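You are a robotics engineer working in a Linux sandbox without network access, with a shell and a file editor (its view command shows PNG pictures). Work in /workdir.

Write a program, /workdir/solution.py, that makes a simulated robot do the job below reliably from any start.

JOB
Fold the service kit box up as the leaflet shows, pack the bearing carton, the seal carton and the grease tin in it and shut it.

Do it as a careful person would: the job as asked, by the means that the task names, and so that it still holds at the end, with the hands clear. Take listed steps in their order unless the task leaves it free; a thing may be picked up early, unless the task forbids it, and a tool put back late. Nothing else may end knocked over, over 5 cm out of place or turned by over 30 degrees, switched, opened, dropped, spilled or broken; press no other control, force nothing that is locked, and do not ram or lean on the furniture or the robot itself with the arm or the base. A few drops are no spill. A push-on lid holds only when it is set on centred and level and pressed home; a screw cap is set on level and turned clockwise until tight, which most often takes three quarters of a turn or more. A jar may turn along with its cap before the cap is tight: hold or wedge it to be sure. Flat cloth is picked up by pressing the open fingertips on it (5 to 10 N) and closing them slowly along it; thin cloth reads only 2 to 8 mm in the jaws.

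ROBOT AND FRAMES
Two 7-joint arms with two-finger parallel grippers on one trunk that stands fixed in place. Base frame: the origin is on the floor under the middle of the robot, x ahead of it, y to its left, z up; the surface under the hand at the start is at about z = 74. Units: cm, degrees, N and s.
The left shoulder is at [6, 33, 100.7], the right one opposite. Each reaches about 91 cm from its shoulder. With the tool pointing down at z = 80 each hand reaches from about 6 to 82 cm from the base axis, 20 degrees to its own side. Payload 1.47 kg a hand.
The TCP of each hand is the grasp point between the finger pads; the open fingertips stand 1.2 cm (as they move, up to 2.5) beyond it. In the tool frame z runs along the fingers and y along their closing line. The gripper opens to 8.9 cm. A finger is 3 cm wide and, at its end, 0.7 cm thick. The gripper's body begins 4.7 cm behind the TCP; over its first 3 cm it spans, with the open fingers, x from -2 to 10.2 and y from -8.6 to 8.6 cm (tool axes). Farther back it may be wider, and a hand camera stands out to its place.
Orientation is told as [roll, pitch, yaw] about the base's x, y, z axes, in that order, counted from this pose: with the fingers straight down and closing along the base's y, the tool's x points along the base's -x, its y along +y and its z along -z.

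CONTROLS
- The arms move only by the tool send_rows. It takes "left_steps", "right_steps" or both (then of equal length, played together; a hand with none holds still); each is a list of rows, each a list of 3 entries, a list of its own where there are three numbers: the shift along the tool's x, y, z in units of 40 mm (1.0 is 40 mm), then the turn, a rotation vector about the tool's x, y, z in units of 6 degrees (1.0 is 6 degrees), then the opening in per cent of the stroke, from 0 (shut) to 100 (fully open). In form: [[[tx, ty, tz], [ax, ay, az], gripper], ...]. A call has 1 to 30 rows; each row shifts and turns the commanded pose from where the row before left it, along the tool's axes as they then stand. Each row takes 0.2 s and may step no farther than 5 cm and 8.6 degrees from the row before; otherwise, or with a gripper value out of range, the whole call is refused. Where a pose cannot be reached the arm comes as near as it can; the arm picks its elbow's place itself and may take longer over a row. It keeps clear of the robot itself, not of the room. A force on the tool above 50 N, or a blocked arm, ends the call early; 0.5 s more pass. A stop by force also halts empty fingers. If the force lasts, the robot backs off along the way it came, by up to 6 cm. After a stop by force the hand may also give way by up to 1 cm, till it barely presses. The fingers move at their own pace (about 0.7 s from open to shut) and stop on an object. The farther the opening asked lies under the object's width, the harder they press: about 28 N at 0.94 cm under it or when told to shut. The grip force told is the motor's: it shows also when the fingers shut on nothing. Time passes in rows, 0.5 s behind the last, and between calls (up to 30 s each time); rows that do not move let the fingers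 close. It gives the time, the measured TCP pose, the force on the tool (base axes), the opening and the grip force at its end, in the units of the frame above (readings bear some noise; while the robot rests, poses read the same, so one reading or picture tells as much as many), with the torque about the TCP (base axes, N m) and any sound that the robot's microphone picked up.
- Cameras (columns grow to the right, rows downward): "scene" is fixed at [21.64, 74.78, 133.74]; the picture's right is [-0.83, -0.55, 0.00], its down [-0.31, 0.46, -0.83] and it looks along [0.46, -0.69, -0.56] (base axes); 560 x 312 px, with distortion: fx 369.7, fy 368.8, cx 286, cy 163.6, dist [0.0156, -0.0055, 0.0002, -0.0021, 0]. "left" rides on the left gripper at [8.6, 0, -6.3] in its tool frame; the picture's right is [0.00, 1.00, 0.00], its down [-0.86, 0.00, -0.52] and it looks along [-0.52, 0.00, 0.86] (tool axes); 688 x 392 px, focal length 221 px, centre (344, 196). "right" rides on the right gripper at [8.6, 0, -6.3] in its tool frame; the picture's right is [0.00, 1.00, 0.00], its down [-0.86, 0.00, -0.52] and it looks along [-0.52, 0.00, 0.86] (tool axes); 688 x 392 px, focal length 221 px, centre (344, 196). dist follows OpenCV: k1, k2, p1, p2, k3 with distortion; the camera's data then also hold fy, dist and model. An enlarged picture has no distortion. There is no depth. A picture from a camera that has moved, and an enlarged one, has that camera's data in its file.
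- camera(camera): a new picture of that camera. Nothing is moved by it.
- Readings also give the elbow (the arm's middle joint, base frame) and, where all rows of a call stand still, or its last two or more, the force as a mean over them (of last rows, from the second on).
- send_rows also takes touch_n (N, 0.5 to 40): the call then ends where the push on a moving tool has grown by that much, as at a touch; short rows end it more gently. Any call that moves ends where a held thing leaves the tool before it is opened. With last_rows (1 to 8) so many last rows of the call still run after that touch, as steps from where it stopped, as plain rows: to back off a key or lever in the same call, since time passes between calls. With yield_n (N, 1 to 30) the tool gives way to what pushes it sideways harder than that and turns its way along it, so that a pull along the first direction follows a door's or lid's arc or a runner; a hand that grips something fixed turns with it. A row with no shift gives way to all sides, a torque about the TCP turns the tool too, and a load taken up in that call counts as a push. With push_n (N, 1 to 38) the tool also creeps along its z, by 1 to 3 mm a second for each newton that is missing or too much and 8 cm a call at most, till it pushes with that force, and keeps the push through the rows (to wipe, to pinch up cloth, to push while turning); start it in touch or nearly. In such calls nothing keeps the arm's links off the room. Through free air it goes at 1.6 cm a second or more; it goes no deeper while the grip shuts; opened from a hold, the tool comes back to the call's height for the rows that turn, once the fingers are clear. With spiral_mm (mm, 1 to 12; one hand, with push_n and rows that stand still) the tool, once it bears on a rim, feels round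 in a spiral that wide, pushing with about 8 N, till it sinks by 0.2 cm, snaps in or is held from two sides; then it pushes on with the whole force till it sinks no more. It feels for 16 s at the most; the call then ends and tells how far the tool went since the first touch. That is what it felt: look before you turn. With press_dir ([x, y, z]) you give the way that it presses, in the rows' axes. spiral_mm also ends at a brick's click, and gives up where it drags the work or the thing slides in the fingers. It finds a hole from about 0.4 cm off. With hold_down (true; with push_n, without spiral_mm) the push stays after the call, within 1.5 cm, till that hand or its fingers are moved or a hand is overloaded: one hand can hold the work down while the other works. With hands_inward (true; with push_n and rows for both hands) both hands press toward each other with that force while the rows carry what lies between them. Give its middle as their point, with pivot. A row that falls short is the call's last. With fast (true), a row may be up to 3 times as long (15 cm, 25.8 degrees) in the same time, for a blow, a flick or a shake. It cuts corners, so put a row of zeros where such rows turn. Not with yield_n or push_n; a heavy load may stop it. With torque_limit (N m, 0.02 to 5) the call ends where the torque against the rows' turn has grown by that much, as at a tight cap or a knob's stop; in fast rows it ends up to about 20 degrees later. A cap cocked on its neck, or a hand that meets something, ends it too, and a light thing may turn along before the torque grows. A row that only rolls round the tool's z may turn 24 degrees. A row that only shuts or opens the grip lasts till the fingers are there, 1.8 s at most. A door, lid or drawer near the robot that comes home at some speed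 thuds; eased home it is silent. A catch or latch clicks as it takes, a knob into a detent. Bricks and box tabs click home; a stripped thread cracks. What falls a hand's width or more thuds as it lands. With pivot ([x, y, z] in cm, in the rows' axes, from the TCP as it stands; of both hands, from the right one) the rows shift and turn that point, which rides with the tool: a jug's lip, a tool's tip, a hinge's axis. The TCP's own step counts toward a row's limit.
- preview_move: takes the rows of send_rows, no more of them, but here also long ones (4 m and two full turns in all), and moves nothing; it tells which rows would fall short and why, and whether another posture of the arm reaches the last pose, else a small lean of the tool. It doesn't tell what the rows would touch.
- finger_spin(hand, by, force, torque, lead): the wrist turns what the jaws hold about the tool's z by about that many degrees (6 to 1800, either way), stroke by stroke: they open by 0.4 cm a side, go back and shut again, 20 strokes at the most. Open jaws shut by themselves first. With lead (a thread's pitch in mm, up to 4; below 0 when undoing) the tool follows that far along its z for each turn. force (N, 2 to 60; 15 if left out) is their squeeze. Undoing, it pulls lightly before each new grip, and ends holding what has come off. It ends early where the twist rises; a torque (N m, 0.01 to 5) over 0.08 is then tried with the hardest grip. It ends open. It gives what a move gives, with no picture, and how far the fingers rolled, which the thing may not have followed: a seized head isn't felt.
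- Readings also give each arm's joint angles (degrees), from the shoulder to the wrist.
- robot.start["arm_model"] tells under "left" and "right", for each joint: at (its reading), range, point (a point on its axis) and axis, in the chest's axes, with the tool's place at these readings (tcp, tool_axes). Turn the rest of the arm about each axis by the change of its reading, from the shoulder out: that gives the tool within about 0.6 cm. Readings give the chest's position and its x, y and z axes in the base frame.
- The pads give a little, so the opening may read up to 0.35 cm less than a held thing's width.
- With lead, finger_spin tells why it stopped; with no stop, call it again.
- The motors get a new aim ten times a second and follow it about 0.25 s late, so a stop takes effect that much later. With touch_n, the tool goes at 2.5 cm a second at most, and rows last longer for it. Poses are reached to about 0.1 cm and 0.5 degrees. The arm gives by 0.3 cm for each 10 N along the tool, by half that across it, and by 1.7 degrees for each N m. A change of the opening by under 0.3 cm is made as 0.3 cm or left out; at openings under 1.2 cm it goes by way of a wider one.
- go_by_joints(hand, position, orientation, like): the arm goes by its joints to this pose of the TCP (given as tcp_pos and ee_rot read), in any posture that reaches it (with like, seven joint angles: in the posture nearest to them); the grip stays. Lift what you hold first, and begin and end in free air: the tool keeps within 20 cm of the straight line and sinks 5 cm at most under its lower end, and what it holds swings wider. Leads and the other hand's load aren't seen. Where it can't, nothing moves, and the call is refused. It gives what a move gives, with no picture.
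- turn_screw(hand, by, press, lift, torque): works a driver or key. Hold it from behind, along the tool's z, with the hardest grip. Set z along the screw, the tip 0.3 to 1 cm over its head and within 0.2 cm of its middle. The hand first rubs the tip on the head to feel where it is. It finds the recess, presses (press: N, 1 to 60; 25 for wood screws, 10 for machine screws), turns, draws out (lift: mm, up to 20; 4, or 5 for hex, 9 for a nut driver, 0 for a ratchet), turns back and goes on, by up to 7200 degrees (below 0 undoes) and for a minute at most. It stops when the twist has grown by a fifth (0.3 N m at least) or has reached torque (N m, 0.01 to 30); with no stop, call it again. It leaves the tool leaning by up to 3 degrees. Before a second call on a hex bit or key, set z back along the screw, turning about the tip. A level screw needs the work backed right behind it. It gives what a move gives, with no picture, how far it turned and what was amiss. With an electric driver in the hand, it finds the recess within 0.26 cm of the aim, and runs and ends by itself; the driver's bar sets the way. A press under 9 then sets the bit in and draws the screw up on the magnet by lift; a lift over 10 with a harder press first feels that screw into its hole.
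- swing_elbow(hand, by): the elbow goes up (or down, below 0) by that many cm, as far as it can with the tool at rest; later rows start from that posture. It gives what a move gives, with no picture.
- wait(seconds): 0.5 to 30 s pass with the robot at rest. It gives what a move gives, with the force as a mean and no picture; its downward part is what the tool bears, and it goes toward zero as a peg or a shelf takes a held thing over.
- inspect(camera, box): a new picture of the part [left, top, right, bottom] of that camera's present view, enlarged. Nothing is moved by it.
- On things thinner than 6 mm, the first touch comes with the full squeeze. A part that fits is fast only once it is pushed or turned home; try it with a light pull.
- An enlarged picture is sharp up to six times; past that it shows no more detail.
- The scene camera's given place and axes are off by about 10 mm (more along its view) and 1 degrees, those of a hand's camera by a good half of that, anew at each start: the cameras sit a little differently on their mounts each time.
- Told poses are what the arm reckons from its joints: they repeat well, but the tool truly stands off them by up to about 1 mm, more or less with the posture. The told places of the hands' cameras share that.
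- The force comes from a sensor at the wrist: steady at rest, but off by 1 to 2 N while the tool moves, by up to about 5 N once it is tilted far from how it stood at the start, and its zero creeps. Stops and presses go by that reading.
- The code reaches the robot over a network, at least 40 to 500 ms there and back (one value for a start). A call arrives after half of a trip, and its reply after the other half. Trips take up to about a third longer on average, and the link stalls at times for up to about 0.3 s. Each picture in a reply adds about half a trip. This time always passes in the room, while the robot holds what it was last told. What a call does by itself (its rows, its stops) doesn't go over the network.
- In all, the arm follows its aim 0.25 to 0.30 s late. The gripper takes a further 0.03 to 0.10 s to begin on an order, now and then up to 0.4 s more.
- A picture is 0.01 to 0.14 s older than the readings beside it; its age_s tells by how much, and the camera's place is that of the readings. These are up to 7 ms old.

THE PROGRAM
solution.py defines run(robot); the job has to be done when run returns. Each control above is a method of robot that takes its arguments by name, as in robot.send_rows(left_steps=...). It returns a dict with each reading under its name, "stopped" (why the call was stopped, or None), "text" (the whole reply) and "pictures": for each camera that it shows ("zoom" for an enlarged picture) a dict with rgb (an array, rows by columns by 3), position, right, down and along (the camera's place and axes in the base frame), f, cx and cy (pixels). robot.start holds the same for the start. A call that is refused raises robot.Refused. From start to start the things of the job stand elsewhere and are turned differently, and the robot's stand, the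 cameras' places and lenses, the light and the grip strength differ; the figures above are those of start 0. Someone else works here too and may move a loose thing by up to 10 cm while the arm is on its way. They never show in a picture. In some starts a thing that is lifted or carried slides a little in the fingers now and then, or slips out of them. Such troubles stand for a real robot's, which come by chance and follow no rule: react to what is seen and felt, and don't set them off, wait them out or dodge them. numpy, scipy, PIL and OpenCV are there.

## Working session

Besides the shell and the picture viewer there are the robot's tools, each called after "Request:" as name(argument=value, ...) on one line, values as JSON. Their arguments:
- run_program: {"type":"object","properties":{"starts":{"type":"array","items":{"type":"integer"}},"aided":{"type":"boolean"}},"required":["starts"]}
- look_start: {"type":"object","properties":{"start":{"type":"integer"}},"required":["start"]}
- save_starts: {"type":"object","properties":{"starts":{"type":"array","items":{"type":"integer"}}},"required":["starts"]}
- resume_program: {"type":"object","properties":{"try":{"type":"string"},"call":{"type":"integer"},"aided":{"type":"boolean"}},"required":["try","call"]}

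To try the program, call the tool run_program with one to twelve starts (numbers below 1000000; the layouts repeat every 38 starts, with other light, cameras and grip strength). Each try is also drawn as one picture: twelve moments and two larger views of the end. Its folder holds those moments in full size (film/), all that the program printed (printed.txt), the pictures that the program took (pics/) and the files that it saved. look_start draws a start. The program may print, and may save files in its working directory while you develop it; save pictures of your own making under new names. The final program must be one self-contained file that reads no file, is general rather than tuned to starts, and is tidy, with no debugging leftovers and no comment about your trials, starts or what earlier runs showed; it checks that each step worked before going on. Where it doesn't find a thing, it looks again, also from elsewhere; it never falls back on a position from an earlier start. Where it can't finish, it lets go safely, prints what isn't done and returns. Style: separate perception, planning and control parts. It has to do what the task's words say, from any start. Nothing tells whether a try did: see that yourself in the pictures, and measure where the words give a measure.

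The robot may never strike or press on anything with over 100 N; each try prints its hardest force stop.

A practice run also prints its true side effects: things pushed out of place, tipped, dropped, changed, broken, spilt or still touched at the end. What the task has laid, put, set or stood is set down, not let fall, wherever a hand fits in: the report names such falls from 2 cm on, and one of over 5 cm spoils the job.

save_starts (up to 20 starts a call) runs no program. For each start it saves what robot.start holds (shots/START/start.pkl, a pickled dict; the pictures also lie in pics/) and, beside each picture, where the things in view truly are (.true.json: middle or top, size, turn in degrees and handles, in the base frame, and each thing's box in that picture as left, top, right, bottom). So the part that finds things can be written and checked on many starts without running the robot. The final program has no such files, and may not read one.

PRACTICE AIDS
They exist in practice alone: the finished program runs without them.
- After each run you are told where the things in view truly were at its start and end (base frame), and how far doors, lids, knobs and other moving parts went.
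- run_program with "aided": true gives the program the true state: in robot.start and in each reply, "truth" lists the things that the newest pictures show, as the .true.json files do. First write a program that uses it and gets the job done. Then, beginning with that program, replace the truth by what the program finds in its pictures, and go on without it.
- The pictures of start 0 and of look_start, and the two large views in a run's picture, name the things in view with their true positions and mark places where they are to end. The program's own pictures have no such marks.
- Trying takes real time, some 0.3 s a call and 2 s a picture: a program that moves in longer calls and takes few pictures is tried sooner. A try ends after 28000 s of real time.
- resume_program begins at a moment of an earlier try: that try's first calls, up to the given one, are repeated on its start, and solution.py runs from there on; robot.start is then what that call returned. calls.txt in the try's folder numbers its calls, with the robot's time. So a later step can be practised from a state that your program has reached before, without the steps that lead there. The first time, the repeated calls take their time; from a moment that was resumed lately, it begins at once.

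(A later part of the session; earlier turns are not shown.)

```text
truly, at the start (base frame, cm): service kit box middle [51.8, 0.1, 74.1], turned 18.0 degrees; bearing carton middle [62.3, -24.8, 74.8], turned 40.0 degrees; service kit box inside top [51.8, 0.2, 74.3], turned 18.0 degrees; seal carton middle [53.3, -22.7, 74.8], turned 141.0 degrees; grease tin middle [59.9, 34.4, 74.9], turned 180.0 degrees; service kit box lid middle [45.9, 18.8, 74.1], turned to 0.0 degrees (shut 90.0, open 0.0); service kit box left lid wing middle [36.1, 16.0, 74.1], turned to 0.0 degrees (shut 90.0, open 0.0); service kit box lid flap middle [43.1, 27.5, 74.1], turned to 0.0 degrees (shut 90.0, open 0.0); service kit box back wall middle [48.8, 9.7, 74.1], turned to -0.0 degrees (shut 90.0, open 0.0); service kit box right lid wing middle [55.4, 22.1, 74.1], turned to 0.0 degrees (shut 90.0, open 0.0); service kit box left back ear middle [38.3, 6.3, 74.1], turned to 0.0 degrees (shut 90.0, open 0.0); service kit box left front ear middle [44.4, -13.0, 74.1], turned to 0.0 degrees (shut 90.0, open 0.0); service kit box right back ear middle [59.3, 12.9, 74.1], turned to 0.0 degrees (shut 90.0, open 0.0); service kit box left side middle [41.3, -3.3, 74.1], turned to 0.0 degrees (shut 90.0, open 0.0); service kit box inner wall middle [56.2, -13.8, 74.1], turned to 0.0 degrees (shut 90.0, open 0.0); service kit box wall top middle [55.6, -11.7, 74.1], turned to 0.0 degrees (shut 90.0, open 0.0)
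truly, at the end (base frame, cm): service kit box inside top [47.1, -4.4, 74.3], turned 2.0 degrees; service kit box wall top middle [47.3, -12.4, 77.9], turned to 92.4 degrees (shut 90.0, open 0.0); service kit box front wall middle [47.4, -12.7, 76.1], turned to 89.2 degrees (shut 90.0, open 0.0); service kit box inner wall middle [47.3, -12.0, 76.1], turned to 86.6 degrees (shut 90.0, open 0.0); service kit box lid middle [47.1, -3.8, 77.6], turned to 95.5 degrees (shut 90.0, open 0.0); service kit box left side middle [37.9, -4.8, 76.1], turned to 89.5 degrees (shut 90.0, open 0.0); service kit box left lid wing middle [38.6, -4.3, 76.2], turned to 100.3 degrees (shut 90.0, open 0.0); service kit box right side middle [56.3, -4.2, 76.1], turned to 89.5 degrees (shut 90.0, open 0.0); service kit box back wall middle [46.8, 3.7, 76.1], turned to 86.9 degrees (shut 90.0, open 0.0); leaflet middle [77.1, 6.3, 87.3], turned -86.0 degrees
truly, parts that move: service kit box lid turns from 90 (shut) to 0 (open) degrees: 0 at the start, -1.2 to 95.5 on the way, 95.5 at the end; service kit box left lid wing turns from 90 (shut) to 0 (open) degrees: 0 at the start, -0.1 to 172 on the way, 100.3 at the end; service kit box lid flap turns from 90 (shut) to 0 (open) degrees: 0 at the start, -0.1 to 106.5 on the way, 83.8 at the end; service kit box back wall turns from 90 (shut) to 0 (open) degrees: -0 at the start, -1.3 to 90.7 on the way, 86.9 at the end; service kit box right lid wing turns from 90 (shut) to 0 (open) degrees: 0 at the start, -0.1 to 172 on the way, 100.1 at the end; service kit box left back ear turns from 90 (shut) to 0 (open) degrees: 0 at the start, -78.9 to 156.1 on the way, 89.2 at the end; service kit box left front ear turns from 90 (shut) to 0 (open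) degrees: 0 at the start, -78.9 to 158.7 on the way, 89.5 at the end; service kit box right back ear turns from 90 (shut) to 0 (open) degrees: 0 at the start, -78.9 to 158 on the way, 89.2 at the end
shutting the lid: the flap does not go in
The box is folded, packed and shut.
end fS=90 nS=90 fFE=90 nFE=90 fBE=89 nBE=89 FW=89 WT=92 IW=87 BW=87 LID=96 fW=100 nW=100 FL=84 cpu 53

start 84: the program ran to its end; ended at 1572 s after 778 calls; force stops 0; side effects: none; picture: runs/071_start84/film.png
truly, at the start (base frame, cm): service kit box middle [66.6, -0.2, 74.1], turned 7.0 degrees; bearing carton middle [62.8, -33.6, 74.8], turned -179.0 degrees; service kit box inside top [66.5, 0.0, 74.3], turned 7.0 degrees; seal carton middle [48.1, -2.3, 74.8], turned -153.0 degrees; grease tin middle [60.0, 35.4, 74.9], turned 43.0 degrees; service kit box left lid wing middle [54.1, 18.3, 74.1], turned to 0.0 degrees (shut 90.0, open 0.0); service kit box left front ear middle [56.8, -11.7, 74.1], turned to 0.0 degrees (shut 90.0, open 0.0); service kit box left back ear middle [54.4, 8.4, 74.1], turned to 0.0 degrees (shut 90.0, open 0.0); service kit box left side middle [55.6, -1.6, 74.1], turned to 0.0 degrees (shut 90.0, open 0.0); service kit box lid middle [64.2, 19.3, 74.1], turned to 0.0 degrees (shut 90.0, open 0.0); service kit box lid flap middle [63.0, 28.3, 74.1], turned to 0.0 degrees (shut 90.0, open 0.0); service kit box back wall middle [65.3, 9.8, 74.1], turned to -0.0 degrees (shut 90.0, open 0.0); service kit box front wall middle [67.8, -10.2, 74.1], turned to -0.0 degrees (shut 90.0, open 0.0); service kit box wall top middle [68.1, -12.4, 74.1], turned to 0.0 degrees (shut 90.0, open 0.0); service kit box inner wall middle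 [68.3, -14.6, 74.1], turned to 0.0 degrees (shut 90.0, open 0.0); service kit box right lid wing middle [74.2, 20.8, 74.1], turned to 0.0 degrees (shut 90.0, open 0.0)
truly, at the end (base frame, cm): service kit box inside top [56.1, -5.2, 74.3], turned 1.0 degrees; service kit box wall top middle [56.3, -13.3, 77.9], turned to 92.2 degrees (shut 90.0, open 0.0); service kit box front wall middle [56.3, -13.6, 76.1], turned to 89.3 degrees (shut 90.0, open 0.0); service kit box inner wall middle [56.2, -12.9, 76.1], turned to 88.5 degrees (shut 90.0, open 0.0); service kit box lid middle [56.1, -4.8, 77.6], turned to 94.4 degrees (shut 90.0, open 0.0); service kit box left side middle [46.9, -5.6, 76.1], turned to 90.0 degrees (shut 90.0, open 0.0); service kit box right side middle [65.2, -5.2, 76.1], turned to 89.3 degrees (shut 90.0, open 0.0); service kit box back wall middle [55.9, 2.8, 76.1], turned to 88.1 degrees (shut 90.0, open 0.0)
truly, parts that move: service kit box left lid wing turns from 90 (shut) to 0 (open) degrees: 0 at the start, -0.1 to 172 on the way, 100.9 at the end; service kit box left front ear turns from 90 (shut) to 0 (open) degrees: 0 at the start, -78.9 to 157.7 on the way, 89.5 at the end; service kit box left back ear turns from 90 (shut) to 0 (open) degrees: 0 at the start, -78.9 to 158.2 on the way, 89.3 at the end; service kit box left side turns from 90 (shut) to 0 (open) degrees: 0 at the start, 0 to 160.8 on the way, 90 at the end; service kit box lid turns from 90 (shut) to 0 (open) degrees: 0 at the start, -1 to 94.4 on the way, 94.4 at the end; service kit box lid flap turns from 90 (shut) to 0 (open) degrees: 0 at the start, -0.1 to 97.7 on the way, 83.1 at the end; service kit box back wall turns from 90 (shut) to 0 (open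) degrees: -0 at the start, -1.9 to 90.7 on the way, 88.1 at the end; service kit box front wall turns from 90 (shut) to 0 (open) degrees: -0 at the start, -0 to 90.7 on the way, 89.3 at the end
  look@133 BAD (78, 42) [ 0.05  0.07 -0.01] fS=16/43
locking the front wall: it is not locked yet
locking the front wall: it is not locked yet
locking the front wall: it is not locked yet
locking the front wall: it is not locked yet
The box is folded, packed and shut.
end fS=89 nS=90 fFE=90 nFE=90 fBE=89 nBE=89 FW=89 WT=92 IW=88 BW=88 LID=94 fW=101 nW=101 FL=83 cpu 64

start 85: the program ran to its end; ended at 1300 s after 636 calls; force stops 0; side effects: none; picture: runs/071_start85/film.png
truly, at the start (base frame, cm): service kit box middle [50.3, -4.5, 74.1], turned 12.0 degrees; bearing carton middle [48.1, -34.4, 74.8], turned 75.0 degrees; service kit box inside top [50.2, -4.3, 74.3], turned 12.0 degrees; seal carton middle [45.6, -26.7, 74.8], turned 13.0 degrees; grease tin middle [69.2, 13.4, 74.9], turned 9.0 degrees; service kit box lid middle [46.2, 14.7, 74.1], turned to 0.0 degrees (shut 90.0, open 0.0); service kit box back wall middle [48.2, 5.4, 74.1], turned to -0.0 degrees (shut 90.0, open 0.0); service kit box right lid wing middle [56.1, 17.1, 74.1], turned to 0.0 degrees (shut 90.0, open 0.0); service kit box right back ear middle [59.0, 7.6, 74.1], turned to 0.0 degrees (shut 90.0, open 0.0); service kit box left lid wing middle [36.3, 12.9, 74.1], turned to 0.0 degrees (shut 90.0, open 0.0); service kit box lid flap middle [44.3, 23.6, 74.1], turned to 0.0 degrees (shut 90.0, open 0.0); service kit box left back ear middle [37.4, 3.0, 74.1], turned to 0.0 degrees (shut 90.0, open 0.0); service kit box right side middle [61.1, -2.2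, 74.1], turned to 0.0 degrees (shut 90.0, open 0.0); service kit box left side middle [39.4, -6.8, 74.1], turned to 0.0 degrees (shut 90.0, open 0.0); service kit box left front ear middle [41.6, -16.7, 74.1], turned to 0.0 degrees (shut 90.0, open 0.0); service kit box inner wall middle [53.3, -18.7, 74.1], turned to 0.0 degrees (shut 90.0, open 0.0)
truly, at the end (base frame, cm): service kit box inside top [53.0, -4.5, 74.3], turned 5.0 degrees; service kit box wall top middle [53.7, -12.5, 78.0], turned to 90.7 degrees (shut 90.0, open 0.0); service kit box front wall middle [53.7, -12.8, 76.1], turned to 89.2 degrees (shut 90.0, open 0.0); service kit box inner wall middle [53.6, -12.1, 76.1], turned to 88.3 degrees (shut 90.0, open 0.0); service kit box lid middle [53.0, -4.0, 77.6], turned to 95.1 degrees (shut 90.0, open 0.0); service kit box left side middle [43.9, -5.4, 76.1], turned to 89.6 degrees (shut 90.0, open 0.0); service kit box left lid wing middle [44.6, -4.8, 76.2], turned to 100.9 degrees (shut 90.0, open 0.0); service kit box right side middle [62.2, -3.9, 76.1], turned to 89.5 degrees (shut 90.0, open 0.0); service kit box back wall middle [52.4, 3.6, 76.1], turned to 87.4 degrees (shut 90.0, open 0.0); leaflet middle [85.0, 9.9, 87.3], turned -95.0 degrees
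truly, parts that move: service kit box lid turns from 90 (shut) to 0 (open) degrees: 0 at the start, -1.1 to 95.1 on the way, 95.1 at the end; service kit box back wall turns from 90 (shut) to 0 (open) degrees: -0 at the start, -0.9 to 90.7 on the way, 87.4 at the end; service kit box right lid wing turns from 90 (shut) to 0 (open) degrees: 0 at the start, -0.1 to 172 on the way, 100 at the end; service kit box right back ear turns from 90 (shut) to 0 (open) degrees: 0 at the start, -78.9 to 158.6 on the way, 89.3 at the end; service kit box left lid wing turns from 90 (shut) to 0 (open) degrees: 0 at the start, 0 to 172 on the way, 100.9 at the end; service kit box lid flap turns from 90 (shut) to 0 (open) degrees: 0 at the start, -0.1 to 105.5 on the way, 84.4 at the end; service kit box left back ear turns from 90 (shut) to 0 (open) degrees: 0 at the start, -78.9 to 157.6 on the way, 89.3 at the end; service kit box right side turns from 90 (shut) to 0 (open) degrees: 0 at the start, 0 to 161 on the way, 89.5 at the end
The box is folded, packed and shut.
end fS=90 nS=90 fFE=90 nFE=90 fBE=89 nBE=89 FW=89 WT=91 IW=88 BW=87 LID=95 fW=100 nW=101 FL=84 cpu 47
```

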